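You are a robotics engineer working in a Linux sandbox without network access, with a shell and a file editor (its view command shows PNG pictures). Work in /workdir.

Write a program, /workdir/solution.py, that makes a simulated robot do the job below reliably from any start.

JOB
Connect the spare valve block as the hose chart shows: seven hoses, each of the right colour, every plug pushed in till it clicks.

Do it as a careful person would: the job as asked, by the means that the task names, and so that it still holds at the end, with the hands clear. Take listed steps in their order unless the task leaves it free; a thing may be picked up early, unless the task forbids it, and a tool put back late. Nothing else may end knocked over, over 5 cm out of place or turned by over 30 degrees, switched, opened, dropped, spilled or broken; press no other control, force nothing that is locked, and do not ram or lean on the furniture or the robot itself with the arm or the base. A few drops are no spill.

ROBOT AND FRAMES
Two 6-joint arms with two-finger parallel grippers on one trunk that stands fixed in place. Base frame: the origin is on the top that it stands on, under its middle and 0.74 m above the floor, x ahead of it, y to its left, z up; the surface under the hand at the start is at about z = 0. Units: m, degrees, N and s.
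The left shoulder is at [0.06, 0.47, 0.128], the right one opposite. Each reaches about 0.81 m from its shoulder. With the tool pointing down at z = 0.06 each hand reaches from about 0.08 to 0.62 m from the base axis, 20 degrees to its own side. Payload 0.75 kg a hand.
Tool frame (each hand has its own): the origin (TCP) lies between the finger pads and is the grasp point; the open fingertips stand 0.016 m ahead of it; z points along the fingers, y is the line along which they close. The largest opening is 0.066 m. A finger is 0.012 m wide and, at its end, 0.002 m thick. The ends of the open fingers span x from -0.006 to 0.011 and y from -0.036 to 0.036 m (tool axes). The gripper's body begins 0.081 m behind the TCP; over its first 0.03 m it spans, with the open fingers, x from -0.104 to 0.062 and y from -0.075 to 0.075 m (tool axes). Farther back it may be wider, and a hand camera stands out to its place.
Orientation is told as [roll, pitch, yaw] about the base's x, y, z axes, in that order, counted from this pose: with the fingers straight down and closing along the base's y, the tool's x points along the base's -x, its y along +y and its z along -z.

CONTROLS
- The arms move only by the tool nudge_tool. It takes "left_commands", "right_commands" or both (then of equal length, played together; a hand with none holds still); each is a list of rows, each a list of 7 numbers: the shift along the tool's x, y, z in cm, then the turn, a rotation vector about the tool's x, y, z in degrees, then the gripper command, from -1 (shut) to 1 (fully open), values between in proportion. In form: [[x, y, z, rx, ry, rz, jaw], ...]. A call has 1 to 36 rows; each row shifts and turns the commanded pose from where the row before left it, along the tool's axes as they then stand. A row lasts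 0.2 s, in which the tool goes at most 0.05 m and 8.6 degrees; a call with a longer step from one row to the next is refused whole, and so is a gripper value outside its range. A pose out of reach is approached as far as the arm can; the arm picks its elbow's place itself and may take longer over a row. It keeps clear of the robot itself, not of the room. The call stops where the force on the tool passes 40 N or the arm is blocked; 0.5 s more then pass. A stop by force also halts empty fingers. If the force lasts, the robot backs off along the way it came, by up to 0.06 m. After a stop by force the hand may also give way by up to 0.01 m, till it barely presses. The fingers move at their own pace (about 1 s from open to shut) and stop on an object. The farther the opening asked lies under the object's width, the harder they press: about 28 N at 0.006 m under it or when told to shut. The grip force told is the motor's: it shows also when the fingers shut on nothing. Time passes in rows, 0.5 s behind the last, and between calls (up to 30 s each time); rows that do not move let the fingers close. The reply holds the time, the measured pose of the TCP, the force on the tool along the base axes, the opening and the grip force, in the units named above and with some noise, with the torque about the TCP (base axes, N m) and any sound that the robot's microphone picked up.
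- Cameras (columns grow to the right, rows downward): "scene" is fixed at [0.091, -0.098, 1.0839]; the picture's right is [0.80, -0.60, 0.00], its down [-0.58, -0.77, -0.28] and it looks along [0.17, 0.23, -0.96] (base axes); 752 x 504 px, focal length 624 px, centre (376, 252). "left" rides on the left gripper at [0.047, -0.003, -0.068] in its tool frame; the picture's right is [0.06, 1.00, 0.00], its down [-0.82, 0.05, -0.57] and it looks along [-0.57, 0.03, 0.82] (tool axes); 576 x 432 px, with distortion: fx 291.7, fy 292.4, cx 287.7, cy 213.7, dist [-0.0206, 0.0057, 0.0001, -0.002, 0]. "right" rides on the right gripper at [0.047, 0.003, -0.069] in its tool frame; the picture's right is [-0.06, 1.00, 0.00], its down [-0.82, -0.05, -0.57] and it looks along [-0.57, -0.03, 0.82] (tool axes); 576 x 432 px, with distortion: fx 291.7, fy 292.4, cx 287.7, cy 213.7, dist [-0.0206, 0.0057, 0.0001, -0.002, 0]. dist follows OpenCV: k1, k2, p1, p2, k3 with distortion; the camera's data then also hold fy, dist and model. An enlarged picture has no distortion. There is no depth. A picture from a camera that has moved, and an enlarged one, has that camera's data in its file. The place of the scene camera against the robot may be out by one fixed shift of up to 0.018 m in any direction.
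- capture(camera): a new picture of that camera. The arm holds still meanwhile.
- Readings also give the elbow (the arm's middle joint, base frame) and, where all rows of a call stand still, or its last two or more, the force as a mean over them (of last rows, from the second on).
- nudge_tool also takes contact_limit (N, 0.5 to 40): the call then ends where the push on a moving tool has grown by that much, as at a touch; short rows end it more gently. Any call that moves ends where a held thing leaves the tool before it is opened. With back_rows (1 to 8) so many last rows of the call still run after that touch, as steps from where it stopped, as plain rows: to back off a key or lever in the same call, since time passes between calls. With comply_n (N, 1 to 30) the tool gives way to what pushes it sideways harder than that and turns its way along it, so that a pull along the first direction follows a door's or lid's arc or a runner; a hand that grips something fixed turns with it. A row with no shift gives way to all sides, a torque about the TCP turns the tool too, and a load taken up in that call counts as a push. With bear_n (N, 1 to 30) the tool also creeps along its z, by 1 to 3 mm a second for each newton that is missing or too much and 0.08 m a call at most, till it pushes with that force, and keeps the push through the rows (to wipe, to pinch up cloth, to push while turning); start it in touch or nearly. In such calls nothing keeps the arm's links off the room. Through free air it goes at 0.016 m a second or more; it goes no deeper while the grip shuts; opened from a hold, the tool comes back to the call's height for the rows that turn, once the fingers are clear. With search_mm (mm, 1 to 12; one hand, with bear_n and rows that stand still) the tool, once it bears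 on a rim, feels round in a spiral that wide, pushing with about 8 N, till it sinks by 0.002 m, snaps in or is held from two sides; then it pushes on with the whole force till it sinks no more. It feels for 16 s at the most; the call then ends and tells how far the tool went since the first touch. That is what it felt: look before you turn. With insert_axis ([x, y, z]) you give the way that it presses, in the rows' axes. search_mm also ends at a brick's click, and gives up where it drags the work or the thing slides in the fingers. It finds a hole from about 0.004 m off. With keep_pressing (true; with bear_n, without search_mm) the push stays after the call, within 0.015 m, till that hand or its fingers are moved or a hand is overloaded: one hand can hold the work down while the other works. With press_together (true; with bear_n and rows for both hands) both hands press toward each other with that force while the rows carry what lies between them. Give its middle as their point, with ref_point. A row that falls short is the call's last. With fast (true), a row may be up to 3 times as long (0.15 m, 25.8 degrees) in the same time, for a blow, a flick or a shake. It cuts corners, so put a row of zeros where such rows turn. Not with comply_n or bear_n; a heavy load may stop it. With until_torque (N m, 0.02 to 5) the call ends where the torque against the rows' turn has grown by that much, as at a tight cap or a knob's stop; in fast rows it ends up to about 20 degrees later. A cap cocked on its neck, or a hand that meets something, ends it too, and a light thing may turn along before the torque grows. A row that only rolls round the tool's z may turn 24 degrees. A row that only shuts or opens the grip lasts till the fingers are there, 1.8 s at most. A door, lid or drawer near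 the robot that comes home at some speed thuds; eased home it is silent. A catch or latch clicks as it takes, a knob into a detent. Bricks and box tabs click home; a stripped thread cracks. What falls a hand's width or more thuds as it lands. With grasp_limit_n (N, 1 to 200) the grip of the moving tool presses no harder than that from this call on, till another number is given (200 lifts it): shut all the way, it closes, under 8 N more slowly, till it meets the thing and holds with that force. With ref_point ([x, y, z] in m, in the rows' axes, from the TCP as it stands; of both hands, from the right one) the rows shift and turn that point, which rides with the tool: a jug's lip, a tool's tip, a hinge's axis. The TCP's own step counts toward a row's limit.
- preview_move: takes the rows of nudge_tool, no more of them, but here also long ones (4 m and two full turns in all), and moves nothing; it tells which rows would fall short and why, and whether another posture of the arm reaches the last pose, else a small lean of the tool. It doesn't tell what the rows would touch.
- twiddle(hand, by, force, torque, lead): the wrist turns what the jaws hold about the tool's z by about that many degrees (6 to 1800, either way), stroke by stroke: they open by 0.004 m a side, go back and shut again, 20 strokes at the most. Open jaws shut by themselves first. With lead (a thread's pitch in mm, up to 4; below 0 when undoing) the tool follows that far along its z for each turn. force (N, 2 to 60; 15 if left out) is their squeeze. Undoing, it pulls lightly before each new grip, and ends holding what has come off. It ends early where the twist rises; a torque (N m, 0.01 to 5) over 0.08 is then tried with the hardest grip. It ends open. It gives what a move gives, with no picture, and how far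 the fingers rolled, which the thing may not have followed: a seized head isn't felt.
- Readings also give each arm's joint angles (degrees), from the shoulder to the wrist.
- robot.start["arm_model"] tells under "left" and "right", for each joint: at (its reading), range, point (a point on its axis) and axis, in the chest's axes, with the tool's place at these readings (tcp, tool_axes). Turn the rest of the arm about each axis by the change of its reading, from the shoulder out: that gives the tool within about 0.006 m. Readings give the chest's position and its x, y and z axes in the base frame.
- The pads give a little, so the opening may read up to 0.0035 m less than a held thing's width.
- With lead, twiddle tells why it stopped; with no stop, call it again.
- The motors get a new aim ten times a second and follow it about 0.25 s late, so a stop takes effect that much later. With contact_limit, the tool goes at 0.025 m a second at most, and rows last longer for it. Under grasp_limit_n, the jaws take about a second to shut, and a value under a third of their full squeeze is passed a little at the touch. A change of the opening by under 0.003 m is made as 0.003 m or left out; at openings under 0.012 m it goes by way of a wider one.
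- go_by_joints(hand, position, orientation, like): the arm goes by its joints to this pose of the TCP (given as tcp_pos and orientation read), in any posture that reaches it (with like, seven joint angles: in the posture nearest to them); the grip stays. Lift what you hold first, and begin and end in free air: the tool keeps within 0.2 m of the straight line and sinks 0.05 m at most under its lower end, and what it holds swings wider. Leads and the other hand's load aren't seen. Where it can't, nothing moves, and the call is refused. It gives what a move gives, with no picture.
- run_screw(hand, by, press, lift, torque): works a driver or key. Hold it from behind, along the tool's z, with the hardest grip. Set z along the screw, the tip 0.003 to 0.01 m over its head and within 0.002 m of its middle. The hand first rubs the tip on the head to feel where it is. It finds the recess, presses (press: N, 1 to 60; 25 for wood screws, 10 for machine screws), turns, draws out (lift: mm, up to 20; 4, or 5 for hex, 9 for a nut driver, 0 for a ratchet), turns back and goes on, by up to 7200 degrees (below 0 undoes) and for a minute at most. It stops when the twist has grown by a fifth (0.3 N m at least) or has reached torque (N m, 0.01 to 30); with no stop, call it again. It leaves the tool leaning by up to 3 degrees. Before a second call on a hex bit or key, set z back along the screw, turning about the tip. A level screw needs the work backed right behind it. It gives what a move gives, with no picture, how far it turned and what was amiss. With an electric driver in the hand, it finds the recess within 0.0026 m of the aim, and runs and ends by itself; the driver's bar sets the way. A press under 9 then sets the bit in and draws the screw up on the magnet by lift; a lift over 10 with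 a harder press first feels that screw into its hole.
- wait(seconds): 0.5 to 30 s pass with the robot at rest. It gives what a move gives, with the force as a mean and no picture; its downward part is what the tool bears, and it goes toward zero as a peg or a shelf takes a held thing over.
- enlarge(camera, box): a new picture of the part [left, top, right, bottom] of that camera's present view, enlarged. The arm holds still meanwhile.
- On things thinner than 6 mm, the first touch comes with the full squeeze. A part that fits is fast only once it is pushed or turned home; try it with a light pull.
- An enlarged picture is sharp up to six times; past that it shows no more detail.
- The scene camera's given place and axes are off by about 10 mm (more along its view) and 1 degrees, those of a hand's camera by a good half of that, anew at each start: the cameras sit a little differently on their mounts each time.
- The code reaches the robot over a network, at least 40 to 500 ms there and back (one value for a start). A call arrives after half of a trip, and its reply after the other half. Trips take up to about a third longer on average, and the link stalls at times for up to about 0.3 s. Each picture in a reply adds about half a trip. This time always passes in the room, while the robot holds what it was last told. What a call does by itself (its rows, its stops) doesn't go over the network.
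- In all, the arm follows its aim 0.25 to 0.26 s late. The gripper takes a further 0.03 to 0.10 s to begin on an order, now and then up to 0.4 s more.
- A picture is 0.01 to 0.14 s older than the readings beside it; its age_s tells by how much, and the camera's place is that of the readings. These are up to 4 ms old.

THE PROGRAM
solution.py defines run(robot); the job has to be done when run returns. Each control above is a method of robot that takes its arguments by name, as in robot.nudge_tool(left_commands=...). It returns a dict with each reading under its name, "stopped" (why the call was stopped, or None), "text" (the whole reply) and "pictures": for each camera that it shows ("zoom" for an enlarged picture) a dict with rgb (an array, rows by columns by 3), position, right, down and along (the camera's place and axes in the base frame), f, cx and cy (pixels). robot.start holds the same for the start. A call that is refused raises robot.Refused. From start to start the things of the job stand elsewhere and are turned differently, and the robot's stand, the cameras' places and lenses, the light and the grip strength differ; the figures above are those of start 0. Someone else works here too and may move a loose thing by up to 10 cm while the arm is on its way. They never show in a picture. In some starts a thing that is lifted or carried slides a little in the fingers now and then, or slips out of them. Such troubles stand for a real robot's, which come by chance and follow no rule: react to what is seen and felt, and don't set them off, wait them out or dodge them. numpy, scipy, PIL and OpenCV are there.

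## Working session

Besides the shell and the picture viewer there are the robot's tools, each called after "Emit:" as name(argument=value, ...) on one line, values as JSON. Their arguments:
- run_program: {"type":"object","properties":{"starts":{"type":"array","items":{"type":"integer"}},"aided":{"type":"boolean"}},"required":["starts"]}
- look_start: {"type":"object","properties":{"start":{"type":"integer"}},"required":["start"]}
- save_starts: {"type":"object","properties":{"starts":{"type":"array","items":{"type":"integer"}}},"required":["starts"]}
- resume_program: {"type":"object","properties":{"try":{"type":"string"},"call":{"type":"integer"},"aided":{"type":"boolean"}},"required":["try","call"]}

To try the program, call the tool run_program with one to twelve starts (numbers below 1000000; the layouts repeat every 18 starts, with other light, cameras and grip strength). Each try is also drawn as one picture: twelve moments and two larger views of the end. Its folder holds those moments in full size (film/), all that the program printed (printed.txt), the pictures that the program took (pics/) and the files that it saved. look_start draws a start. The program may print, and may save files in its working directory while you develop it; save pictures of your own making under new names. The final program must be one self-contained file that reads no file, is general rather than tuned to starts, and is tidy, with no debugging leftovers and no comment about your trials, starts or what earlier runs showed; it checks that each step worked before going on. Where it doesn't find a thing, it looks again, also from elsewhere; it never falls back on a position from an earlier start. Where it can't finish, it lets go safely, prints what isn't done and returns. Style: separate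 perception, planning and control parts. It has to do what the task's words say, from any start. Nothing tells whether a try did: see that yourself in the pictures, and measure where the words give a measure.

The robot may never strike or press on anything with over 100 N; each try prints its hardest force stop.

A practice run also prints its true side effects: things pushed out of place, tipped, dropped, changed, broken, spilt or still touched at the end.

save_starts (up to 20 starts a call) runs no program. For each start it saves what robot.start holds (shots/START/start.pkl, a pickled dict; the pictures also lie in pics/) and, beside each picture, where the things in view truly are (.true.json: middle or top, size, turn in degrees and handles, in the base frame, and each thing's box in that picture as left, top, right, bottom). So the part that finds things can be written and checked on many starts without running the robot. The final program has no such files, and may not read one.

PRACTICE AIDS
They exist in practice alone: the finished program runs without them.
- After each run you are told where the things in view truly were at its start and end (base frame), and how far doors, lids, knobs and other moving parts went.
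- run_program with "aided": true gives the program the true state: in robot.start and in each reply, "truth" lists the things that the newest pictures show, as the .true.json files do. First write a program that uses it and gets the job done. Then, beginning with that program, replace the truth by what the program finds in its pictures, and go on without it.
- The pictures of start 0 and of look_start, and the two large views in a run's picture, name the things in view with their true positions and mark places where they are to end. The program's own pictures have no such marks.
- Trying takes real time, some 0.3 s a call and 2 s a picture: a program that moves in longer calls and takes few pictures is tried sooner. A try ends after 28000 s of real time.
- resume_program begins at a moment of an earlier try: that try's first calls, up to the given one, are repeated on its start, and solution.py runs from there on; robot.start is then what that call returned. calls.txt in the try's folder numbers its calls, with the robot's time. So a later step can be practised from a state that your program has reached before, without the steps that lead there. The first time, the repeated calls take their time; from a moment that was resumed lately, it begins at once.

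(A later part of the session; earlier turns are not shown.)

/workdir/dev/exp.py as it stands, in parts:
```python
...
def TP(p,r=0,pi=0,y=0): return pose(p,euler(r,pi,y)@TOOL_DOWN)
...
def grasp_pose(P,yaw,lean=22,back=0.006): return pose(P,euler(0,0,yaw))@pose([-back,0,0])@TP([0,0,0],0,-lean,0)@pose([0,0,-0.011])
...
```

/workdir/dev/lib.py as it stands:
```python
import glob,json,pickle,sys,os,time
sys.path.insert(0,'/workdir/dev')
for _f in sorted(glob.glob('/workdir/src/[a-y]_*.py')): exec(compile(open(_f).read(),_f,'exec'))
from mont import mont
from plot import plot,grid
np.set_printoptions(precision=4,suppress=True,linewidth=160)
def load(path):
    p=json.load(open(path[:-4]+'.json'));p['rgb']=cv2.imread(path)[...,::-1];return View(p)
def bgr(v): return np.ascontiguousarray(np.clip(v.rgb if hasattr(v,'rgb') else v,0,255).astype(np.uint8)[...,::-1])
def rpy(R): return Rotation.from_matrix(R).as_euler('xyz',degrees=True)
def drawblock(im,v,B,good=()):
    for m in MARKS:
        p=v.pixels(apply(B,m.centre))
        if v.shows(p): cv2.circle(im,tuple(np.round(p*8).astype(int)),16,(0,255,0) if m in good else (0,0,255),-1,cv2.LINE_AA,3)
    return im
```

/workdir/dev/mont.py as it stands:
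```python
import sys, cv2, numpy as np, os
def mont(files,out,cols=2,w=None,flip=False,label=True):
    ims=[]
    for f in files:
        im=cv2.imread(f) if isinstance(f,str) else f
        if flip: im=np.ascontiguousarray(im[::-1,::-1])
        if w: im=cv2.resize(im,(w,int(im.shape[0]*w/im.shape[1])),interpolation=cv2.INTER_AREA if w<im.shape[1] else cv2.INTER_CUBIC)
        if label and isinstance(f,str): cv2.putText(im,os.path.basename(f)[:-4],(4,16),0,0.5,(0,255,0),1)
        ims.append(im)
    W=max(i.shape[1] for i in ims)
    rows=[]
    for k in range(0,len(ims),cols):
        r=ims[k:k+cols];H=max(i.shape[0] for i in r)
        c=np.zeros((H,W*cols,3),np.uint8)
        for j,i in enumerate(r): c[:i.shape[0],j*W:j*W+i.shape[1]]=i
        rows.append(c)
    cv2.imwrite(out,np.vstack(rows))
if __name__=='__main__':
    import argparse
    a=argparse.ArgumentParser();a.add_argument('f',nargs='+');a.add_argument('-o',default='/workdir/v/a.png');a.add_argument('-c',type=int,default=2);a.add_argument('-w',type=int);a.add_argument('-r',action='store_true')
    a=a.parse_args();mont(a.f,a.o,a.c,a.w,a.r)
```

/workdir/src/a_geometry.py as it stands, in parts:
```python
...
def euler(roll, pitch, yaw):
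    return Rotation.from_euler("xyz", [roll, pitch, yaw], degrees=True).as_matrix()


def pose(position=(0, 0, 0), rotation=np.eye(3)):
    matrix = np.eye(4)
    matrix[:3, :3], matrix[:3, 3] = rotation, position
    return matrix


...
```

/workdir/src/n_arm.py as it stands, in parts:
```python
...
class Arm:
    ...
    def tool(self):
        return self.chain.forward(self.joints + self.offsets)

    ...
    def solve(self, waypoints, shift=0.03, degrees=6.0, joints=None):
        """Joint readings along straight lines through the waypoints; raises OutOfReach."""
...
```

Emit:
run_program(starts=[0,1,2,3,4,5,6,7,8], aided=true)

```text
start 0: the program crashed; ended at 24 s after 12 calls; force stops 0; side effects: none; picture: runs/019_start0/film.png
truly, at the start (base frame, m): blue air hose middle [0.329, 0.375, 0.004]; hose plug middle [0.192, 0.409, 0.007], turned -104.0 degrees; hose plug middle [0.466, 0.341, 0.007], turned -104.0 degrees; blue air hose middle [0.306, 0.305, 0.004]; hose plug middle [0.167, 0.329, 0.007], turned -100.0 degrees; hose plug middle [0.445, 0.282, 0.007], turned -100.0 degrees; blue air hose middle [0.351, 0.256, 0.004]; hose plug middle [0.21, 0.269, 0.007], turned -95.0 degrees; hose plug middle [0.491, 0.244, 0.007], turned -95.0 degrees; blue air hose middle [0.341, 0.187, 0.004]; hose plug middle [0.201, 0.173, 0.007], turned -84.0 degrees; hose plug middle [0.482, 0.201, 0.007], turned -84.0 degrees; black air hose middle [0.479, -0.163, 0.004]; hose plug middle [0.341, -0.134, 0.007], turned -103.0 degrees; hose plug middle [0.618, -0.183, 0.007], turned -95.0 degrees; black air hose middle [0.431, -0.104, 0.004]
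truly, at the end (base frame, m): blue air hose middle [0.329, 0.375, 0.004]; hose plug middle [0.192, 0.409, 0.007], turned -104.0 degrees; hose plug middle [0.466, 0.341, 0.007], turned -104.0 degrees; blue air hose middle [0.306, 0.305, 0.004]; hose plug middle [0.167, 0.329, 0.007], turned -100.0 degrees; hose plug middle [0.445, 0.282, 0.007], turned -100.0 degrees; blue air hose middle [0.351, 0.256, 0.004]; hose plug middle [0.21, 0.269, 0.007], turned -95.0 degrees; hose plug middle [0.491, 0.244, 0.007], turned -95.0 degrees; blue air hose middle [0.341, 0.187, 0.004]; hose plug middle [0.201, 0.173, 0.007], turned -84.0 degrees; black air hose middle [0.479, -0.163, 0.004]; hose plug middle [0.341, -0.134, 0.007], turned -103.0 degrees; hose plug middle [0.618, -0.183, 0.007], turned -95.0 degrees; black air hose middle [0.431, -0.104, 0.004]; hose plug middle [0.291, -0.096, 0.007], turned -98.0 degrees
cal 31 [-2.   3.9 -0.6] [-0.4 -0.5 -0.3]
cal 29 [-0.4  2.4  2.1] [-0.3  0.3  0.3]
cal 26 [ 0.6  0.7 -0.9] [ 0.2 -0.1  0.1]
cal 15 [-0.   0.6  0.3] [-0.3  0.  -0.3]
left offs [-0.   0.  -0.3  0.1 -0.4  1.6] mount [-0.0027 -0.0006  0.0006  0.0105 -0.0107 -0.0096] block [0.4087 0.0349 0.0339] [ 0.      0.     -0.1296]
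Traceback (most recent call last):
  File "solution.py", line 7, in run
    try: main(robot,out)
         ~~~~^^^^^^^^^^^
  File "solution.py", line 21, in main
    A.move(c.block@TP([0.0,0.02,0.27],0,-10,0),still=2);A.look()
    ~~~~~~^^^^^^^^^^^^^^^^^^^^^^^^^^^^^^^^^^^^^^^^^^^^^
  File "/workdir/src/n_arm.py", line 99, in move
    return self.follow(self.solve(waypoints, shift, degrees), still, **options)
                       ~~~~~~~~~~^^^^^^^^^^^^^^^^^^^^^^^^^^^
  File "/workdir/src/n_arm.py", line 63, in solve
    raise OutOfReach(f"the {self.side} arm cannot reach {here[:3, 3].round(3)}")
lib.OutOfReach: the left arm cannot reach [0.389 0.061 0.288]

start 1: the program crashed; ended at 22 s after 12 calls; force stops 0; side effects: none; picture: runs/019_start1/film.png
truly, at the start (base frame, m): blue air hose middle [0.358, 0.296, 0.008]; hose plug middle [0.248, 0.384, 0.007], turned -127.0 degrees; hose plug middle [0.46, 0.199, 0.007], turned -140.0 degrees; blue air hose middle [0.438, 0.304, 0.004]; hose plug middle [0.297, 0.306, 0.007], turned -89.0 degrees; hose plug middle [0.578, 0.297, 0.007], turned -93.0 degrees; blue air hose middle [0.37, 0.237, 0.004]; hose plug middle [0.23, 0.255, 0.007], turned -97.0 degrees; hose plug middle [0.51, 0.219, 0.007], turned -97.0 degrees; blue air hose middle [0.373, 0.151, 0.004]; hose plug middle [0.232, 0.147, 0.007], turned -88.0 degrees; hose plug middle [0.514, 0.156, 0.007], turned -88.0 degrees; black air hose middle [0.378, -0.197, 0.004]; hose plug middle [0.24, -0.219, 0.007], turned -77.0 degrees; hose plug middle [0.519, -0.195, 0.007], turned -94.0 degrees; black air hose middle [0.292, -0.178, 0.006]
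truly, at the end (base frame, m): blue air hose middle [0.358, 0.296, 0.008]; hose plug middle [0.248, 0.384, 0.007], turned -127.0 degrees; hose plug middle [0.46, 0.199, 0.007], turned -140.0 degrees; blue air hose middle [0.438, 0.304, 0.004]; hose plug middle [0.297, 0.306, 0.007], turned -89.0 degrees; hose plug middle [0.578, 0.297, 0.007], turned -93.0 degrees; blue air hose middle [0.37, 0.237, 0.004]; hose plug middle [0.51, 0.219, 0.007], turned -97.0 degrees; blue air hose middle [0.373, 0.151, 0.004]; hose plug middle [0.232, 0.147, 0.007], turned -88.0 degrees; hose plug middle [0.514, 0.156, 0.007], turned -88.0 degrees; black air hose middle [0.378, -0.197, 0.004]; hose plug middle [0.24, -0.219, 0.007], turned -77.0 degrees; hose plug middle [0.519, -0.195, 0.007], turned -94.0 degrees; black air hose middle [0.292, -0.178, 0.006]; hose plug middle [0.162, -0.123, 0.007], turned -109.0 degrees
cal 37 [-2.7  1.2 -3.7] [ 0.4 -0.1  0.2]
cal 29 [-0.5 -1.1 -1.7] [-0.   0.3  0.2]
cal 26 [ 0.1  1.2 -0.6] [ 0.  -0.1  0. ]
cal 18 [0.  0.9 0.2] [-0.1 -0.1 -0.3]
left offs [ 0.   0.3 -0.6 -1.  -0.5 -0.4] mount [ 0.0041  0.0038  0.0037  0.0008 -0.0008 -0.0006] block [ 0.4117 -0.0133  0.034 ] [0.    0.    0.347]
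Traceback (most recent call last):
  File "solution.py", line 7, in run
    try: main(robot,out)
         ~~~~^^^^^^^^^^^
  File "solution.py", line 21, in main
    A.move(c.block@TP([0.0,0.02,0.27],0,-10,0),still=2);A.look()
    ~~~~~~^^^^^^^^^^^^^^^^^^^^^^^^^^^^^^^^^^^^^^^^^^^^^
  File "/workdir/src/n_arm.py", line 99, in move
    return self.follow(self.solve(waypoints, shift, degrees), still, **options)
                       ~~~~~~~~~~^^^^^^^^^^^^^^^^^^^^^^^^^^^
  File "/workdir/src/n_arm.py", line 63, in solve
    raise OutOfReach(f"the {self.side} arm cannot reach {here[:3, 3].round(3)}")
lib.OutOfReach: the left arm cannot reach [0.371 0.033 0.273]

start 2: the program crashed; ended at 22 s after 12 calls; force stops 0; side effects: none; picture: runs/019_start2/film.png
truly, at the start (base frame, m): blue air hose middle [0.363, 0.319, 0.004]; hose plug middle [0.223, 0.303, 0.007], turned -84.0 degrees; hose plug middle [0.503, 0.335, 0.007], turned -84.0 degrees; blue air hose middle [0.328, 0.25, 0.004]; hose plug middle [0.188, 0.233, 0.007], turned -83.0 degrees; hose plug middle [0.468, 0.266, 0.007], turned -83.0 degrees; blue air hose middle [0.324, 0.203, 0.004]; hose plug middle [0.184, 0.191, 0.007], turned -85.0 degrees; hose plug middle [0.464, 0.217, 0.007], turned -83.0 degrees; blue air hose middle [0.4, 0.191, 0.004]; hose plug middle [0.263, 0.159, 0.007], turned -77.0 degrees; hose plug middle [0.538, 0.224, 0.007], turned -76.0 degrees; black air hose middle [0.401, -0.188, 0.004]; hose plug middle [0.26, -0.19, 0.007], turned -89.0 degrees; hose plug middle [0.542, -0.187, 0.007], turned -89.0 degrees; black air hose middle [0.369, -0.232, 0.007]
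truly, at the end (base frame, m): blue air hose middle [0.363, 0.319, 0.004]; hose plug middle [0.503, 0.335, 0.007], turned -84.0 degrees; blue air hose middle [0.328, 0.25, 0.004]; hose plug middle [0.188, 0.233, 0.007], turned -83.0 degrees; hose plug middle [0.468, 0.266, 0.007], turned -83.0 degrees; blue air hose middle [0.324, 0.203, 0.004]; hose plug middle [0.184, 0.191, 0.007], turned -85.0 degrees; hose plug middle [0.464, 0.217, 0.007], turned -83.0 degrees; blue air hose middle [0.4, 0.191, 0.004]; hose plug middle [0.263, 0.159, 0.007], turned -77.0 degrees; hose plug middle [0.538, 0.224, 0.007], turned -76.0 degrees; black air hose middle [0.401, -0.188, 0.004]; hose plug middle [0.26, -0.19, 0.007], turned -89.0 degrees; hose plug middle [0.542, -0.187, 0.007], turned -89.0 degrees; black air hose middle [0.369, -0.232, 0.007]; hose plug middle [0.23, -0.253, 0.007], turned -78.0 degrees
cal 34 [-0.5  2.2 -4.9] [ 0.5 -0.2  0.1]
cal 24 [ 0.  -1.5  0.2] [-0.2 -0.   0. ]
cal 25 [ 0.2 -0.2  0.2] [-0.   0.1 -0.1]
left offs [ 0.   0.6 -0.1 -2.7 -0.3 -0. ] mount [-0.0008  0.0039  0.0085 -0.0069  0.0044  0.0033] block [ 0.4128 -0.0091  0.0339] [0.     0.     0.8009]
Traceback (most recent call last):
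  File "solution.py", line 7, in run
    try: main(robot,out)
         ~~~~^^^^^^^^^^^
  File "solution.py", line 21, in main
    A.move(c.block@TP([0.0,0.02,0.27],0,-10,0),still=2);A.look()
    ~~~~~~^^^^^^^^^^^^^^^^^^^^^^^^^^^^^^^^^^^^^^^^^^^^^
  File "/workdir/src/n_arm.py", line 99, in move
    return self.follow(self.solve(waypoints, shift, degrees), still, **options)
                       ~~~~~~~~~~^^^^^^^^^^^^^^^^^^^^^^^^^^^
  File "/workdir/src/n_arm.py", line 63, in solve
    raise OutOfReach(f"the {self.side} arm cannot reach {here[:3, 3].round(3)}")
lib.OutOfReach: the left arm cannot reach [0.372 0.036 0.274]

start 3: the program crashed; ended at 27 s after 16 calls; force stops 0; side effects: none; picture: runs/019_start3/film.png
truly, at the start (base frame, m): blue air hose middle [0.432, 0.31, 0.004]; hose plug middle [0.292, 0.294, 0.007], turned -84.0 degrees; hose plug middle [0.572, 0.325, 0.007], turned -84.0 degrees; blue air hose middle [0.321, 0.257, 0.007]; hose plug middle [0.188, 0.302, 0.007], turned -106.0 degrees; hose plug middle [0.45, 0.2, 0.008], turned -118.0 degrees; blue air hose middle [0.449, 0.248, 0.004]; hose plug middle [0.31, 0.224, 0.007], turned -79.0 degrees; hose plug middle [0.589, 0.266, 0.007], turned -84.0 degrees; blue air hose middle [0.395, 0.155, 0.004]; hose plug middle [0.254, 0.149, 0.007], turned -87.0 degrees; hose plug middle [0.536, 0.162, 0.007], turned -87.0 degrees; black air hose middle [0.371, -0.182, 0.004]; hose plug middle [0.23, -0.187, 0.007], turned -88.0 degrees; hose plug middle [0.512, -0.179, 0.007], turned -88.0 degrees; black air hose middle [0.407, -0.234, 0.004]
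truly, at the end (base frame, m): blue air hose middle [0.432, 0.31, 0.004]; hose plug middle [0.292, 0.294, 0.007], turned -84.0 degrees; hose plug middle [0.572, 0.325, 0.007], turned -84.0 degrees; blue air hose middle [0.321, 0.257, 0.007]; hose plug middle [0.188, 0.302, 0.007], turned -106.0 degrees; hose plug middle [0.45, 0.2, 0.008], turned -118.0 degrees; blue air hose middle [0.449, 0.248, 0.004]; hose plug middle [0.31, 0.224, 0.007], turned -79.0 degrees; hose plug middle [0.589, 0.266, 0.007], turned -84.0 degrees; blue air hose middle [0.395, 0.155, 0.004]; hose plug middle [0.254, 0.149, 0.007], turned -87.0 degrees; black air hose middle [0.371, -0.182, 0.004]; hose plug middle [0.23, -0.187, 0.007], turned -88.0 degrees; hose plug middle [0.512, -0.179, 0.007], turned -88.0 degrees; black air hose middle [0.407, -0.234, 0.004]; hose plug middle [0.266, -0.244, 0.007], turned -86.0 degrees
cal 32 [-0.9  3.  -0.3] [-0.2 -0.3 -0.1]
cal 33 [-1.2  1.5  1.3] [-0.   0.3  0.2]
cal 26 [ 0.7  0.7 -0.5] [-0.  -0.1  0.1]
cal 17 [ 0.   0.7 -0.1] [-0.4 -0.3 -0.4]
left offs [-0.  -0.1 -0.3  4.2  1.   0.5] mount [-0.0024  0.0008 -0.0004  0.0122 -0.0033 -0.0028] block [ 0.3912 -0.0275  0.0339] [ 0.      0.     -1.4016]
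Traceback (most recent call last):
  File "solution.py", line 7, in run
    try: main(robot,out)
         ~~~~^^^^^^^^^^^
  File "solution.py", line 21, in main
    A.move(c.block@TP([0.0,0.02,0.27],0,-10,0),still=2);A.look()
    ~~~~~~^^^^^^^^^^^^^^^^^^^^^^^^^^^^^^^^^^^^^^^^^^^^^
  File "/workdir/src/n_arm.py", line 99, in move
    return self.follow(self.solve(waypoints, shift, degrees), still, **options)
                       ~~~~~~~~~~^^^^^^^^^^^^^^^^^^^^^^^^^^^
  File "/workdir/src/n_arm.py", line 63, in solve
    raise OutOfReach(f"the {self.side} arm cannot reach {here[:3, 3].round(3)}")
lib.OutOfReach: the left arm cannot reach [0.357 0.023 0.274]

start 4: the program crashed; ended at 10 s after 7 calls; force stops 0; side effects: none; picture: runs/019_start4/film.png
truly, at the start (base frame, m): blue air hose middle [0.355, 0.279, 0.004]; hose plug middle [0.214, 0.282, 0.007], turned -92.0 degrees; hose plug middle [0.496, 0.275, 0.007], turned -93.0 degrees; blue air hose middle [0.397, 0.224, 0.006]; hose plug middle [0.337, 0.096, 0.007], turned -25.0 degrees; hose plug middle [0.447, 0.355, 0.007], turned -17.0 degrees; blue air hose middle [0.422, 0.101, 0.004]; hose plug middle [0.288, 0.058, 0.007], turned -75.0 degrees; hose plug middle [0.552, 0.156, 0.007], turned -64.0 degrees; blue air hose middle [0.429, 0.153, 0.009]; hose plug middle [0.325, 0.248, 0.007], turned 47.0 degrees; hose plug middle [0.533, 0.058, 0.007], turned 48.0 degrees; black air hose middle [0.337, -0.215, 0.005]; hose plug middle [0.197, -0.236, 0.007], turned -82.0 degrees; hose plug middle [0.476, -0.196, 0.014], turned -83.0 degrees; black air hose middle [0.401, -0.267, 0.004]
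truly, at the end (base frame, m): blue air hose middle [0.355, 0.279, 0.004]; hose plug middle [0.214, 0.282, 0.007], turned -92.0 degrees; hose plug middle [0.496, 0.275, 0.007], turned -93.0 degrees; blue air hose middle [0.397, 0.224, 0.006]; hose plug middle [0.337, 0.096, 0.007], turned -25.0 degrees; hose plug middle [0.447, 0.355, 0.007], turned -17.0 degrees; blue air hose middle [0.422, 0.101, 0.004]; hose plug middle [0.288, 0.058, 0.007], turned -75.0 degrees; blue air hose middle [0.429, 0.153, 0.009]; hose plug middle [0.325, 0.248, 0.007], turned 47.0 degrees; black air hose middle [0.337, -0.215, 0.005]; hose plug middle [0.197, -0.236, 0.007], turned -82.0 degrees; hose plug middle [0.476, -0.196, 0.014], turned -83.0 degrees; black air hose middle [0.401, -0.267, 0.004]; hose plug middle [0.26, -0.254, 0.007], turned -94.0 degrees; hose plug middle [0.54, -0.288, 0.007], turned -101.0 degrees
Traceback (most recent call last):
  File "solution.py", line 7, in run
    try: main(robot,out)
         ~~~~^^^^^^^^^^^
  File "solution.py", line 18, in main
    c=calibrate(A);n=len(views)
  File "/workdir/dev/exp.py", line 12, in calibrate
    c.add(v,r[0])
            ~^^^
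TypeError: 'NoneType' object is not subscriptable

start 5: the program crashed; ended at 22 s after 12 calls; force stops 0; side effects: none; picture: runs/019_start5/film.png
truly, at the start (base frame, m): blue air hose middle [0.281, 0.275, 0.004]; hose plug middle [0.147, 0.23, 0.007], turned -71.0 degrees; hose plug middle [0.415, 0.319, 0.007], turned -72.0 degrees; blue air hose middle [0.419, 0.229, 0.004]; hose plug middle [0.278, 0.23, 0.007], turned -90.0 degrees; hose plug middle [0.56, 0.228, 0.007], turned -91.0 degrees; blue air hose middle [0.283, 0.152, 0.007]; hose plug middle [0.165, 0.075, 0.007], turned -55.0 degrees; hose plug middle [0.407, 0.219, 0.007], turned -65.0 degrees; blue air hose middle [0.354, 0.174, 0.004]; hose plug middle [0.216, 0.201, 0.007], turned -105.0 degrees; hose plug middle [0.495, 0.165, 0.007], turned -89.0 degrees; black air hose middle [0.418, -0.23, 0.004]; hose plug middle [0.277, -0.218, 0.007], turned -94.0 degrees; hose plug middle [0.557, -0.25, 0.007], turned -99.0 degrees; black air hose middle [0.254, -0.243, 0.01]
truly, at the end (base frame, m): blue air hose middle [0.281, 0.275, 0.004]; hose plug middle [0.147, 0.23, 0.007], turned -71.0 degrees; blue air hose middle [0.419, 0.229, 0.004]; hose plug middle [0.278, 0.23, 0.007], turned -90.0 degrees; hose plug middle [0.56, 0.228, 0.007], turned -91.0 degrees; blue air hose middle [0.283, 0.152, 0.007]; hose plug middle [0.165, 0.075, 0.007], turned -55.0 degrees; hose plug middle [0.407, 0.219, 0.007], turned -65.0 degrees; blue air hose middle [0.354, 0.174, 0.004]; hose plug middle [0.216, 0.201, 0.007], turned -105.0 degrees; hose plug middle [0.495, 0.165, 0.007], turned -89.0 degrees; black air hose middle [0.418, -0.23, 0.004]; hose plug middle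 [0.277, -0.218, 0.007], turned -94.0 degrees; hose plug middle [0.557, -0.25, 0.007], turned -99.0 degrees; black air hose middle [0.254, -0.243, 0.01]; hose plug middle [0.147, -0.152, 0.007], turned -129.0 degrees
cal 36 [ 1.   3.7 -1.2] [0.2 0.  0. ]
cal 29 [-0.8 -1.3 -2.1] [-0.1  0.   0.1]
cal 26 [ 0.2  0.1 -1. ] [ 0.3 -0.  -0.1]
cal 15 [-0.5 -0.4 -0.1] [ 0.1  0.1 -0. ]
left offs [ 0.   0.   0.3  1.7 -0.1  0.4] mount [ 0.0042 -0.0008  0.0093 -0.0034 -0.0061 -0.0056] block [ 0.3494 -0.0198  0.0338] [ 0.      0.     -0.5505]
Traceback (most recent call last):
  File "solution.py", line 7, in run
    try: main(robot,out)
         ~~~~^^^^^^^^^^^
  File "solution.py", line 21, in main
    A.move(c.block@TP([0.0,0.02,0.27],0,-10,0),still=2);A.look()
    ~~~~~~^^^^^^^^^^^^^^^^^^^^^^^^^^^^^^^^^^^^^^^^^^^^^
  File "/workdir/src/n_arm.py", line 99, in move
    return self.follow(self.solve(waypoints, shift, degrees), still, **options)
                       ~~~~~~~~~~^^^^^^^^^^^^^^^^^^^^^^^^^^^
  File "/workdir/src/n_arm.py", line 63, in solve
    raise OutOfReach(f"the {self.side} arm cannot reach {here[:3, 3].round(3)}")
lib.OutOfReach: the left arm cannot reach [0.336 0.017 0.286]

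start 6: the program crashed; ended at 10 s after 7 calls; force stops 0; side effects: none; picture: runs/019_start6/film.png
truly, at the start (base frame, m): blue air hose middle [0.322, 0.28, 0.004]; hose plug middle [0.186, 0.242, 0.007], turned -74.0 degrees; hose plug middle [0.458, 0.318, 0.007], turned -74.0 degrees; blue air hose middle [0.296, 0.183, 0.004]; hose plug middle [0.154, 0.181, 0.007], turned -89.0 degrees; hose plug middle [0.436, 0.187, 0.007], turned -88.0 degrees; blue air hose middle [0.354, 0.169, 0.004]; hose plug middle [0.214, 0.157, 0.007], turned -82.0 degrees; hose plug middle [0.495, 0.172, 0.007], turned -90.0 degrees; blue air hose middle [0.311, 0.105, 0.004]; hose plug middle [0.17, 0.093, 0.007], turned -85.0 degrees; hose plug middle [0.451, 0.116, 0.007], turned -85.0 degrees; black air hose middle [0.379, -0.212, 0.007]; hose plug middle [0.243, -0.248, 0.007], turned -75.0 degrees; hose plug middle [0.516, -0.177, 0.008], turned -76.0 degrees; black air hose middle [0.432, -0.3, 0.004]
truly, at the end (base frame, m): blue air hose middle [0.322, 0.28, 0.004]; hose plug middle [0.186, 0.242, 0.007], turned -74.0 degrees; hose plug middle [0.458, 0.318, 0.007], turned -74.0 degrees; blue air hose middle [0.296, 0.183, 0.004]; hose plug middle [0.154, 0.181, 0.007], turned -89.0 degrees; hose plug middle [0.436, 0.187, 0.007], turned -88.0 degrees; blue air hose middle [0.354, 0.169, 0.004]; hose plug middle [0.214, 0.157, 0.007], turned -82.0 degrees; blue air hose middle [0.311, 0.105, 0.004]; hose plug middle [0.17, 0.093, 0.007], turned -85.0 degrees; black air hose middle [0.379, -0.212, 0.007]; hose plug middle [0.243, -0.248, 0.007], turned -75.0 degrees; hose plug middle [0.516, -0.177, 0.008], turned -76.0 degrees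; black air hose middle [0.432, -0.3, 0.004]; hose plug middle [0.301, -0.349, 0.007], turned -65.0 degrees; hose plug middle [0.569, -0.271, 0.007], turned -83.0 degrees
Traceback (most recent call last):
  File "solution.py", line 7, in run
    try: main(robot,out)
         ~~~~^^^^^^^^^^^
  File "solution.py", line 18, in main
    c=calibrate(A);n=len(views)
  File "/workdir/dev/exp.py", line 14, in calibrate
    A.move(c.block@TP([p[0],p[1]*s,p[2]],e[0]*s,e[1],e[2]*s),still=2);v=A.look()
    ~~~~~~^^^^^^^^^^^^^^^^^^^^^^^^^^^^^^^^^^^^^^^^^^^^^^^^^^^^^^^^^^^
  File "/workdir/src/n_arm.py", line 99, in move
    return self.follow(self.solve(waypoints, shift, degrees), still, **options)
                       ~~~~~~~~~~^^^^^^^^^^^^^^^^^^^^^^^^^^^
  File "/workdir/src/n_arm.py", line 63, in solve
    raise OutOfReach(f"the {self.side} arm cannot reach {here[:3, 3].round(3)}")
lib.OutOfReach: the left arm cannot reach [ 0.266 -0.061  0.194]

start 7: the program crashed; ended at 24 s after 14 calls; force stops 0; side effects: none; picture: runs/019_start7/film.png
truly, at the start (base frame, m): blue air hose middle [0.36, 0.415, 0.004]; hose plug middle [0.22, 0.4, 0.007], turned -84.0 degrees; blue air hose middle [0.52, 0.395, 0.004]; hose plug middle [0.383, 0.361, 0.007], turned -76.0 degrees; hose plug middle [0.657, 0.429, 0.007], turned -76.0 degrees; blue air hose middle [0.397, 0.324, 0.004]; hose plug middle [0.258, 0.343, 0.007], turned -98.0 degrees; hose plug middle [0.537, 0.306, 0.007], turned -98.0 degrees; blue air hose middle [0.352, 0.236, 0.004]; hose plug middle [0.214, 0.21, 0.007], turned -79.0 degrees; hose plug middle [0.491, 0.262, 0.007], turned -79.0 degrees; black air hose middle [0.339, -0.083, 0.004]; hose plug middle [0.199, -0.069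, 0.007], turned -96.0 degrees; hose plug middle [0.479, -0.099, 0.007], turned -96.0 degrees; black air hose middle [0.406, -0.122, 0.004]; hose plug middle [0.266, -0.113, 0.007], turned -94.0 degrees
truly, at the end (base frame, m): blue air hose middle [0.36, 0.415, 0.004]; hose plug middle [0.22, 0.4, 0.007], turned -84.0 degrees; hose plug middle [0.5, 0.43, 0.007], turned -84.0 degrees; blue air hose middle [0.52, 0.395, 0.004]; hose plug middle [0.383, 0.361, 0.007], turned -76.0 degrees; hose plug middle [0.657, 0.429, 0.007], turned -76.0 degrees; blue air hose middle [0.397, 0.324, 0.004]; hose plug middle [0.258, 0.343, 0.007], turned -98.0 degrees; hose plug middle [0.537, 0.306, 0.007], turned -98.0 degrees; blue air hose middle [0.352, 0.236, 0.004]; hose plug middle [0.214, 0.21, 0.007], turned -79.0 degrees; hose plug middle [0.491, 0.262, 0.007], turned -79.0 degrees; black air hose middle [0.339, -0.083, 0.004]; hose plug middle [0.199, -0.069, 0.007], turned -96.0 degrees; hose plug middle [0.479, -0.099, 0.007], turned -96.0 degrees; black air hose middle [0.406, -0.122, 0.004]
cal 38 [-0.9  1.4 -3.1] [ 0.  -0.8 -0.2]
cal 34 [-0.6 -1.  -0.5] [ 0.4 -0.   0.1]
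cal 25 [ 0.3  0.8 -0.2] [-0.1 -0.1  0.1]
cal 20 [-0.2  0.7 -0.5] [-0.3 -0.2 -0.3]
left offs [-0.  -0.2  0.2  2.2 -1.   1.6] mount [0.0001 0.0049 0.0024 0.0079 0.007  0.0022] block [0.403  0.0782 0.0337] [ 0.      0.     -0.6062]
Traceback (most recent call last):
  File "solution.py", line 7, in run
    try: main(robot,out)
         ~~~~^^^^^^^^^^^
  File "solution.py", line 21, in main
    A.move(c.block@TP([0.0,0.02,0.27],0,-10,0),still=2);A.look()
    ~~~~~~^^^^^^^^^^^^^^^^^^^^^^^^^^^^^^^^^^^^^^^^^^^^^
  File "/workdir/src/n_arm.py", line 99, in move
    return self.follow(self.solve(waypoints, shift, degrees), still, **options)
                       ~~~~~~~~~~^^^^^^^^^^^^^^^^^^^^^^^^^^^
  File "/workdir/src/n_arm.py", line 63, in solve
    raise OutOfReach(f"the {self.side} arm cannot reach {here[:3, 3].round(3)}")
lib.OutOfReach: the left arm cannot reach [0.403 0.098 0.304]

start 8: the program crashed; ended at 22 s after 12 calls; force stops 0; side effects: none; picture: runs/019_start8/film.png
truly, at the start (base frame, m): blue air hose middle [0.453, 0.32, 0.004]; hose plug middle [0.313, 0.309, 0.007], turned -85.0 degrees; hose plug middle [0.594, 0.331, 0.007], turned -85.0 degrees; blue air hose middle [0.444, 0.271, 0.004]; hose plug middle [0.305, 0.25, 0.007], turned -81.0 degrees; hose plug middle [0.584, 0.293, 0.007], turned -81.0 degrees; blue air hose middle [0.409, 0.199, 0.004]; hose plug middle [0.268, 0.193, 0.007], turned -88.0 degrees; hose plug middle [0.55, 0.204, 0.007], turned -88.0 degrees; blue air hose middle [0.393, 0.145, 0.004]; hose plug middle [0.252, 0.146, 0.007], turned -90.0 degrees; hose plug middle [0.534, 0.144, 0.007], turned -91.0 degrees; black air hose middle [0.462, -0.162, 0.042]; hose plug middle [0.341,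 -0.104, 0.025], turned 92.0 degrees; hose plug middle [0.587, -0.215, 0.009], turned 44.0 degrees; black air hose middle [0.37, -0.197, 0.006]
truly, at the end (base frame, m): blue air hose middle [0.453, 0.32, 0.004]; hose plug middle [0.313, 0.309, 0.007], turned -85.0 degrees; hose plug middle [0.594, 0.331, 0.007], turned -85.0 degrees; blue air hose middle [0.444, 0.271, 0.004]; hose plug middle [0.305, 0.25, 0.007], turned -81.0 degrees; hose plug middle [0.584, 0.293, 0.007], turned -81.0 degrees; blue air hose middle [0.409, 0.199, 0.004]; hose plug middle [0.268, 0.193, 0.007], turned -88.0 degrees; hose plug middle [0.55, 0.204, 0.007], turned -88.0 degrees; blue air hose middle [0.393, 0.145, 0.004]; hose plug middle [0.252, 0.146, 0.007], turned -90.0 degrees; hose plug middle [0.534, 0.144, 0.007], turned -91.0 degrees; black air hose middle [0.462, -0.162, 0.042]; hose plug middle [0.341, -0.104, 0.025], turned 92.0 degrees; hose plug middle [0.587, -0.215, 0.009], turned 44.0 degrees; black air hose middle [0.37, -0.197, 0.006]
cal 36 [ 2.2 -0.1  0.7] [-0.  -0.1 -0.1]
cal 31 [-1.  -1.3 -0.3] [-0.1  0.2  0.2]
cal 26 [-0.4  0.1 -0.7] [ 0.  -0.  -0.1]
cal 17 [ 0.2 -0.2 -0.2] [-0.   0.  -0.2]
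left offs [0.  0.2 0.2 0.3 1.1 0.1] mount [ 0.0019  0.0001 -0.0032 -0.0079 -0.0022 -0.0021] block [ 0.3999 -0.0166  0.0338] [0.     0.     0.0509]
Traceback (most recent call last):
  File "solution.py", line 7, in run
    try: main(robot,out)
         ~~~~^^^^^^^^^^^
  File "solution.py", line 21, in main
    A.move(c.block@TP([0.0,0.02,0.27],0,-10,0),still=2);A.look()
    ~~~~~~^^^^^^^^^^^^^^^^^^^^^^^^^^^^^^^^^^^^^^^^^^^^^
  File "/workdir/src/n_arm.py", line 99, in move
    return self.follow(self.solve(waypoints, shift, degrees), still, **options)
                       ~~~~~~~~~~^^^^^^^^^^^^^^^^^^^^^^^^^^^
  File "/workdir/src/n_arm.py", line 63, in solve
    raise OutOfReach(f"the {self.side} arm cannot reach {here[:3, 3].round(3)}")
lib.OutOfReach: the left arm cannot reach [0.362 0.031 0.273]
```

```bash
cd /workdir; cat > dev/reach.py <<'E'
from exp import *
st=pickle.load(open('/workdir/shots/0/start.pkl','rb'))
class FR: start=st
L=Arm(FR,'left')
print(np.degrees(L.chain.limits).round(0).tolist(), np.degrees(L.chain.rest).round(1))
print(L.chain.points.round(3),L.chain.tool[:3,3])
def ok(T):
    try: return L.solve([T],0.05,10)[-1]
    except OutOfReach: return None
for bx in (0.35,0.42):
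  for name,dx,z in (('lower',0,0.034),('upper',0.0555,0.0995)):
    for lean in (15,22,30):
        row=[]
        for roll in (0,-10,-20,-30):
            for y in np.arange(0.1,-0.25,-0.01):
                T=pose([bx+dx,y,z],euler(roll,0,0))@grasp_pose([-0.008,0,0],0,lean,0.004)
                q=ok(T)
                if q is None: break
                last=q
            row.append((roll,round(y+0.01,2),np.degrees(last[[1,2,4]]).round(0).astype(int).tolist()))
        print(bx,name,lean,row)
for pitch in (0,-22,-40):
  for z in (0.02,0.1,0.2,0.25,0.3,0.35):
    row=[]
    for x in (0.15,0.25,0.35,0.45,0.55):
        for y in np.arange(0.35,-0.3,-0.02):
            if ok(TP([x,y,z],0,pitch,0)) is None: break
        row.append(round(y+0.02,2))
    print('pitch',pitch,'z',z,'min y at x=.15...55',row)
E
cd dev; python reach.py | sed 's/np.float64//g'
```

```text
[[-175.0, 175.0], [-104.0, 70.0], [2.0, 178.0], [-175.0, 175.0], [-105.0, 126.0], [-175.0, 175.0]] [49.4  2.3 79.1 -0.  99.2 49.3]
[[0.06  0.47  0.08 ]
 [0.06  0.47  0.128]
 [0.107 0.416 0.425]
 [0.235 0.265 0.455]
 [0.3   0.19  0.47 ]
 [0.299 0.191 0.366]] [0.2985 0.1921 0.2706]
0.35 lower 15 [(0, (-0.08), [63, 21, 90]), (-10, (-0.11), [59, 29, 76]), (-20, (-0.15), [63, 24, 69]), (-30, (-0.18), [61, 30, 55])]
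0.35 lower 22 [(0, (-0.09), [63, 23, 86]), (-10, (-0.12), [61, 29, 74]), (-20, (-0.16), [66, 20, 69]), (-30, (-0.19), [64, 26, 56])]
0.35 lower 30 [(0, (-0.1), [64, 24, 83]), (-10, (-0.13), [63, 27, 73]), (-20, (-0.16), [62, 29, 63]), (-30, (-0.19), [63, 30, 53])]
0.35 upper 15 [(0, (-0.03), [53, 29, 91]), (-10, (-0.07), [55, 25, 84]), (-20, (-0.11), [59, 20, 77]), (-30, (-0.14), [55, 29, 62])]
0.35 upper 22 [(0, (-0.05), [57, 23, 90]), (-10, (-0.08), [54, 29, 78]), (-20, (-0.12), [57, 24, 72]), (-30, (-0.15), [56, 30, 59])]
0.35 upper 30 [(0, (-0.06), [54, 31, 83]), (-10, (-0.1), [60, 21, 79]), (-20, (-0.13), [58, 26, 68]), (-30, (-0.16), [58, 28, 57])]
0.42 lower 15 [(0, (-0.04), [59, 29, 84]), (-10, (-0.08), [62, 24, 78]), (-20, (-0.12), [67, 17, 72]), (-30, (-0.15), [64, 26, 57])]
0.42 lower 22 [(0, (-0.06), [63, 23, 84]), (-10, (-0.09), [61, 29, 72]), (-20, (-0.13), [66, 21, 67]), (-30, (-0.16), [64, 26, 54])]
0.42 lower 30 [(0, (-0.07), [61, 29, 78]), (-10, (-0.1), [61, 31, 68]), (-20, (-0.14), [67, 21, 64]), (-30, (-0.17), [67, 22, 54])]
0.42 upper 15 [(0, (0.01), [57, 22, 92]), (-10, (-0.02), [53, 29, 81]), (-20, (-0.06), [55, 27, 73]), (-30, (-0.1), [58, 24, 65])]
0.42 upper 22 [(0, (-0.01), [57, 23, 88]), (-10, (-0.04), [54, 29, 77]), (-20, (-0.08), [58, 24, 70]), (-30, (-0.11), [56, 30, 58])]
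0.42 upper 30 [(0, (-0.03), [58, 24, 83]), (-10, (-0.06), [56, 27, 73]), (-20, (-0.1), [64, 14, 71]), (-30, (-0.13), [62, 21, 58])]
pitch 0 z 0.02 min y at x=.15...55 [(-0.11), (-0.09), (-0.05), (0.03), (0.13)]
pitch 0 z 0.1 min y at x=.15...55 [(-0.09), (-0.07), (-0.03), (0.05), (0.17)]
pitch 0 z 0.2 min y at x=.15...55 [(-0.05), (-0.03), (0.03), (0.11), (0.25)]
pitch 0 z 0.25 min y at x=.15...55 [(-0.03), (0.01), (0.05), (0.15), (0.33)]
pitch 0 z 0.3 min y at x=.15...55 [(0.01), (0.05), (0.11), (0.21), (0.37)]
pitch 0 z 0.35 min y at x=.15...55 [(0.07), (0.11), (0.17), (0.33), (0.37)]
pitch -22 z 0.02 min y at x=.15...55 [(-0.11), (-0.11), (-0.07), (-0.03), (0.05)]
pitch -22 z 0.1 min y at x=.15...55 [(-0.11), (-0.09), (-0.07), (-0.01), (0.07)]
pitch -22 z 0.2 min y at x=.15...55 [(-0.07), (-0.05), (-0.03), (0.03), (0.13)]
pitch -22 z 0.25 min y at x=.15...55 [(-0.05), (-0.03), (0.01), (0.07), (0.17)]
pitch -22 z 0.3 min y at x=.15...55 [(-0.01), (0.01), (0.05), (0.11), (0.23)]
pitch -22 z 0.35 min y at x=.15...55 [(0.03), (0.05), (0.09), (0.17), (0.31)]
pitch -40 z 0.02 min y at x=.15...55 [(-0.11), (-0.11), (-0.09), (-0.07), (0.01)]
pitch -40 z 0.1 min y at x=.15...55 [(-0.11), (-0.11), (-0.09), (-0.05), (0.01)]
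pitch -40 z 0.2 min y at x=.15...55 [(-0.09), (-0.07), (-0.05), (-0.01), (0.05)]
pitch -40 z 0.25 min y at x=.15...55 [(-0.05), (-0.05), (-0.03), (0.01), (0.07)]
pitch -40 z 0.3 min y at x=.15...55 [(-0.03), (-0.03), (-0.01), (0.05), (0.11)]
pitch -40 z 0.35 min y at x=.15...55 [(0.01), (0.01), (0.03), (0.09), (0.17)]
```

```bash
cd /workdir; python dev/mont.py runs/019_start4/pics/00[1-9]*left.png runs/019_start4/pics/01*left.png runs/019_start6/pics/0*left.png -c 3 -w 576; ls runs/019_start4/pics runs/019_start6/pics
```

```text
runs/019_start4/pics:
000_left.json
000_left.png
000_right.json
000_right.png
000_scene.json
000_scene.png
003_left.json
003_left.png
006_left.json
006_left.png
008_left.json
008_left.png

runs/019_start6/pics:
000_left.json
000_left.png
000_right.json
000_right.png
000_scene.json
000_scene.png
003_left.json
003_left.png
006_left.json
006_left.png
008_left.json
008_left.png[ WARN:0@0.027] global loadsave.cpp:275 findDecoder imread_('runs/019_start4/pics/01*left.png'): can't open/read file: check file path/integrity
Traceback (most recent call last):
  File "/workdir/dev/mont.py", line 21, in <module>
    a=a.parse_args();mont(a.f,a.o,a.c,a.w,a.r)
                     ~~~~^^^^^^^^^^^^^^^^^^^^^
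  File "/workdir/dev/mont.py", line 7, in mont
    if w: im=cv2.resize(im,(w,int(im.shape[0]*w/im.shape[1])),interpolation=cv2.INTER_AREA if w<im.shape[1] else cv2.INTER_CUBIC)
                                  ^^^^^^^^
AttributeError: 'NoneType' object has no attribute 'shape'
```

View /workdir/v/a.png

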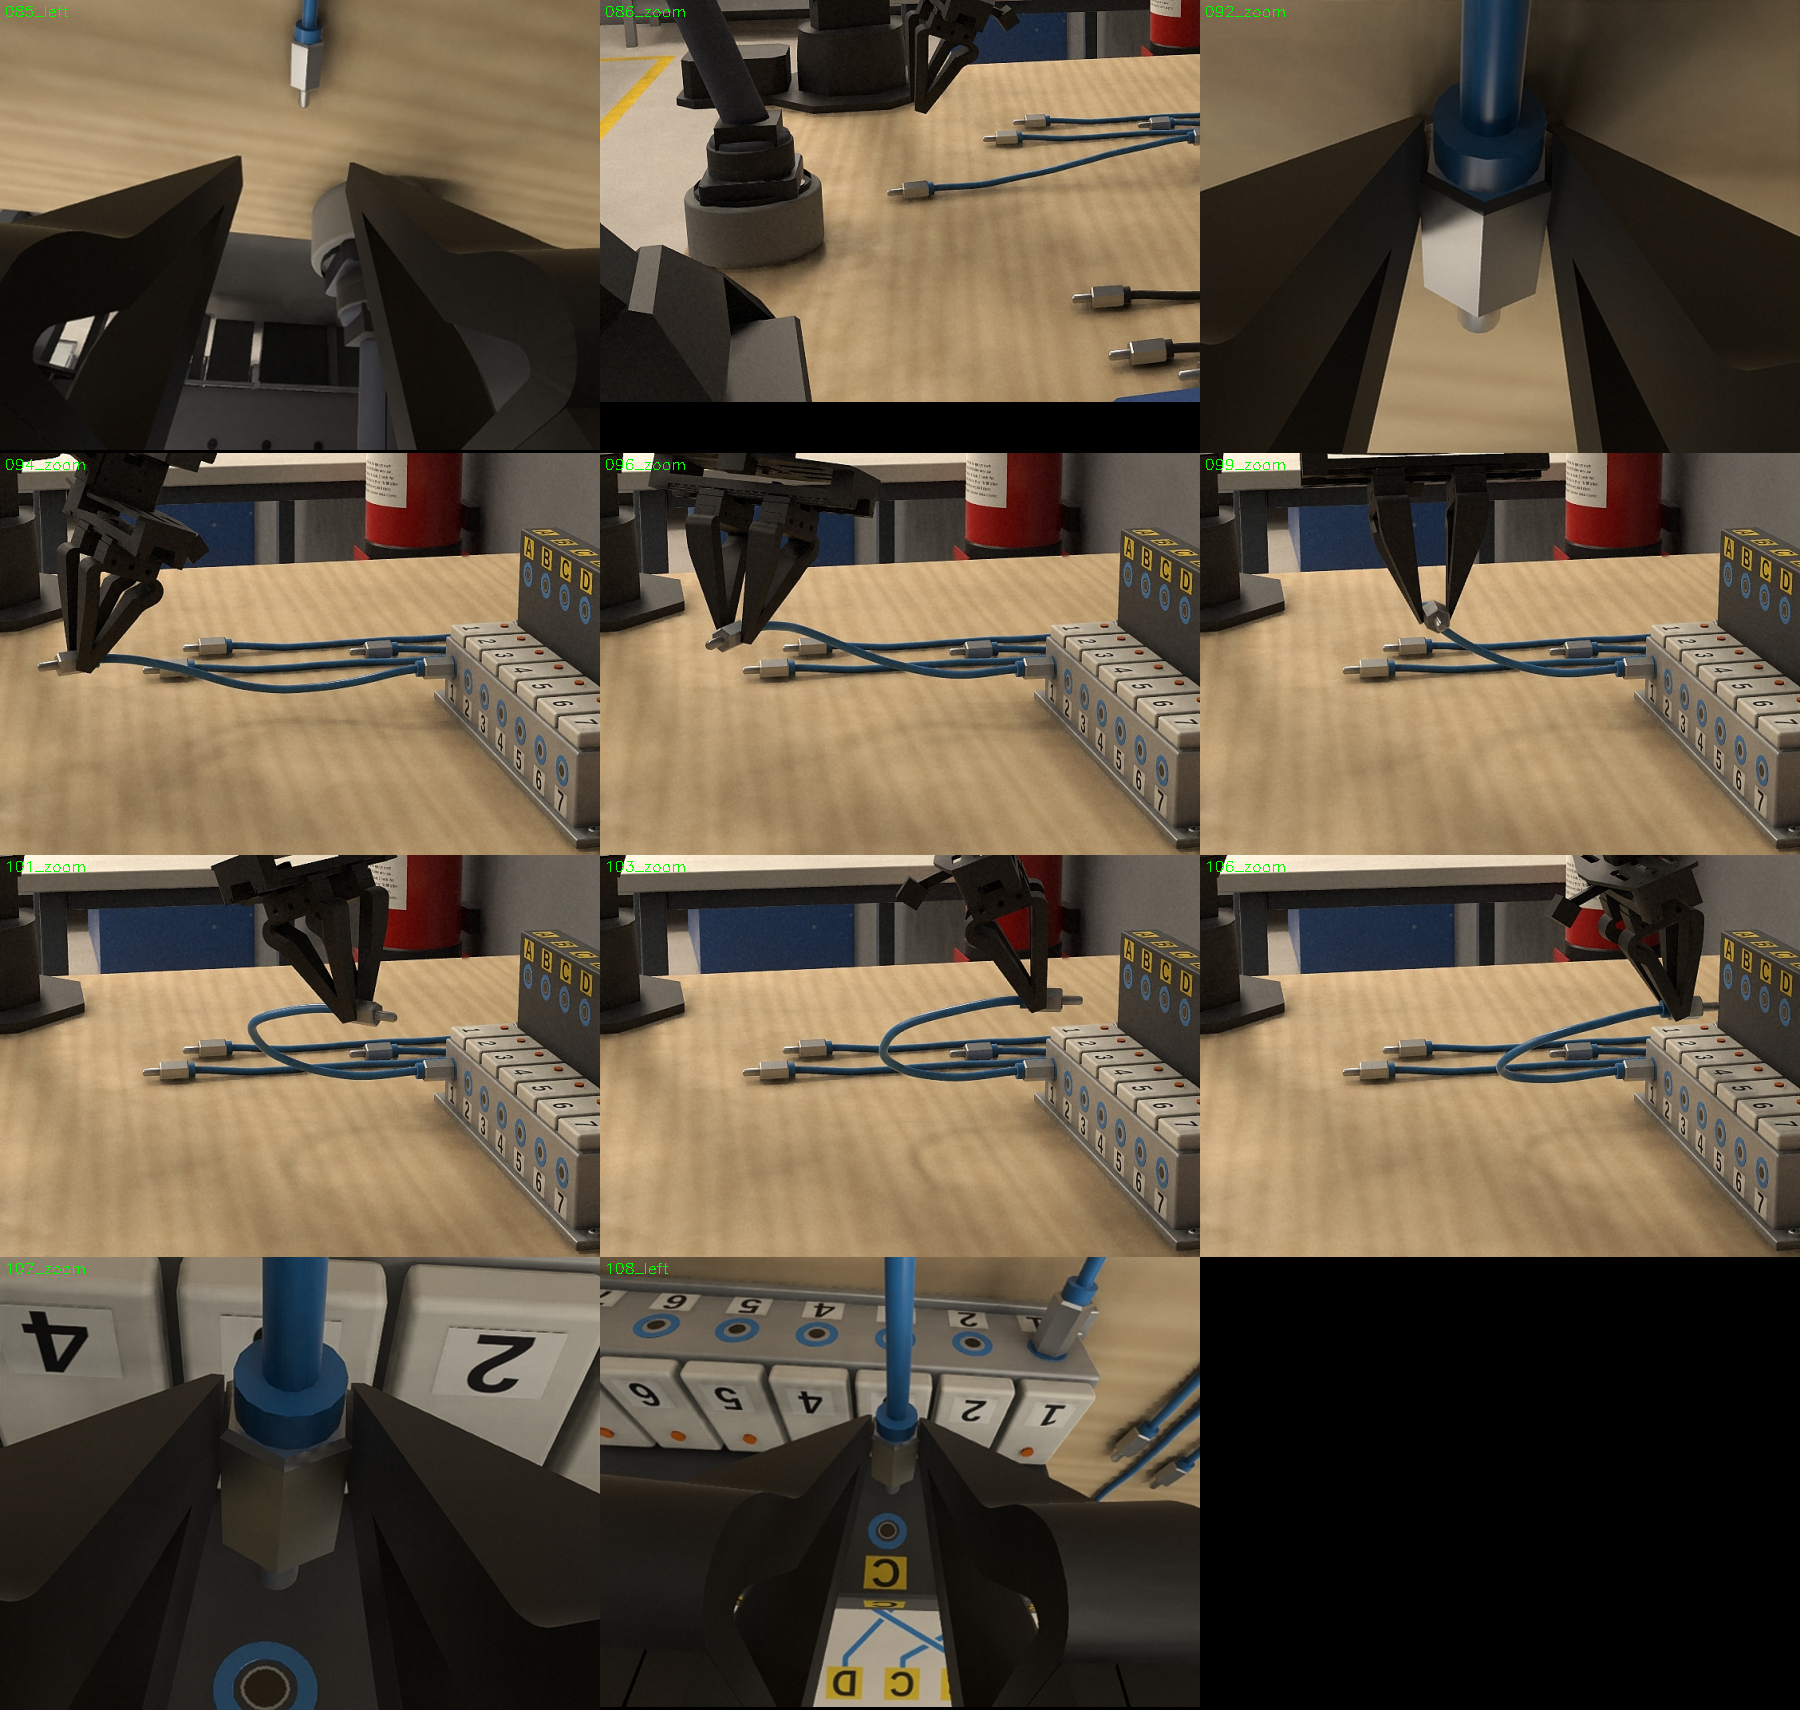

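```bash
cd /workdir; python dev/mont.py runs/019_start4/pics/00[1-9]*left.png runs/019_start6/pics/00[1-9]*left.png -c 3 -w 500
```

```text
(no output)
```

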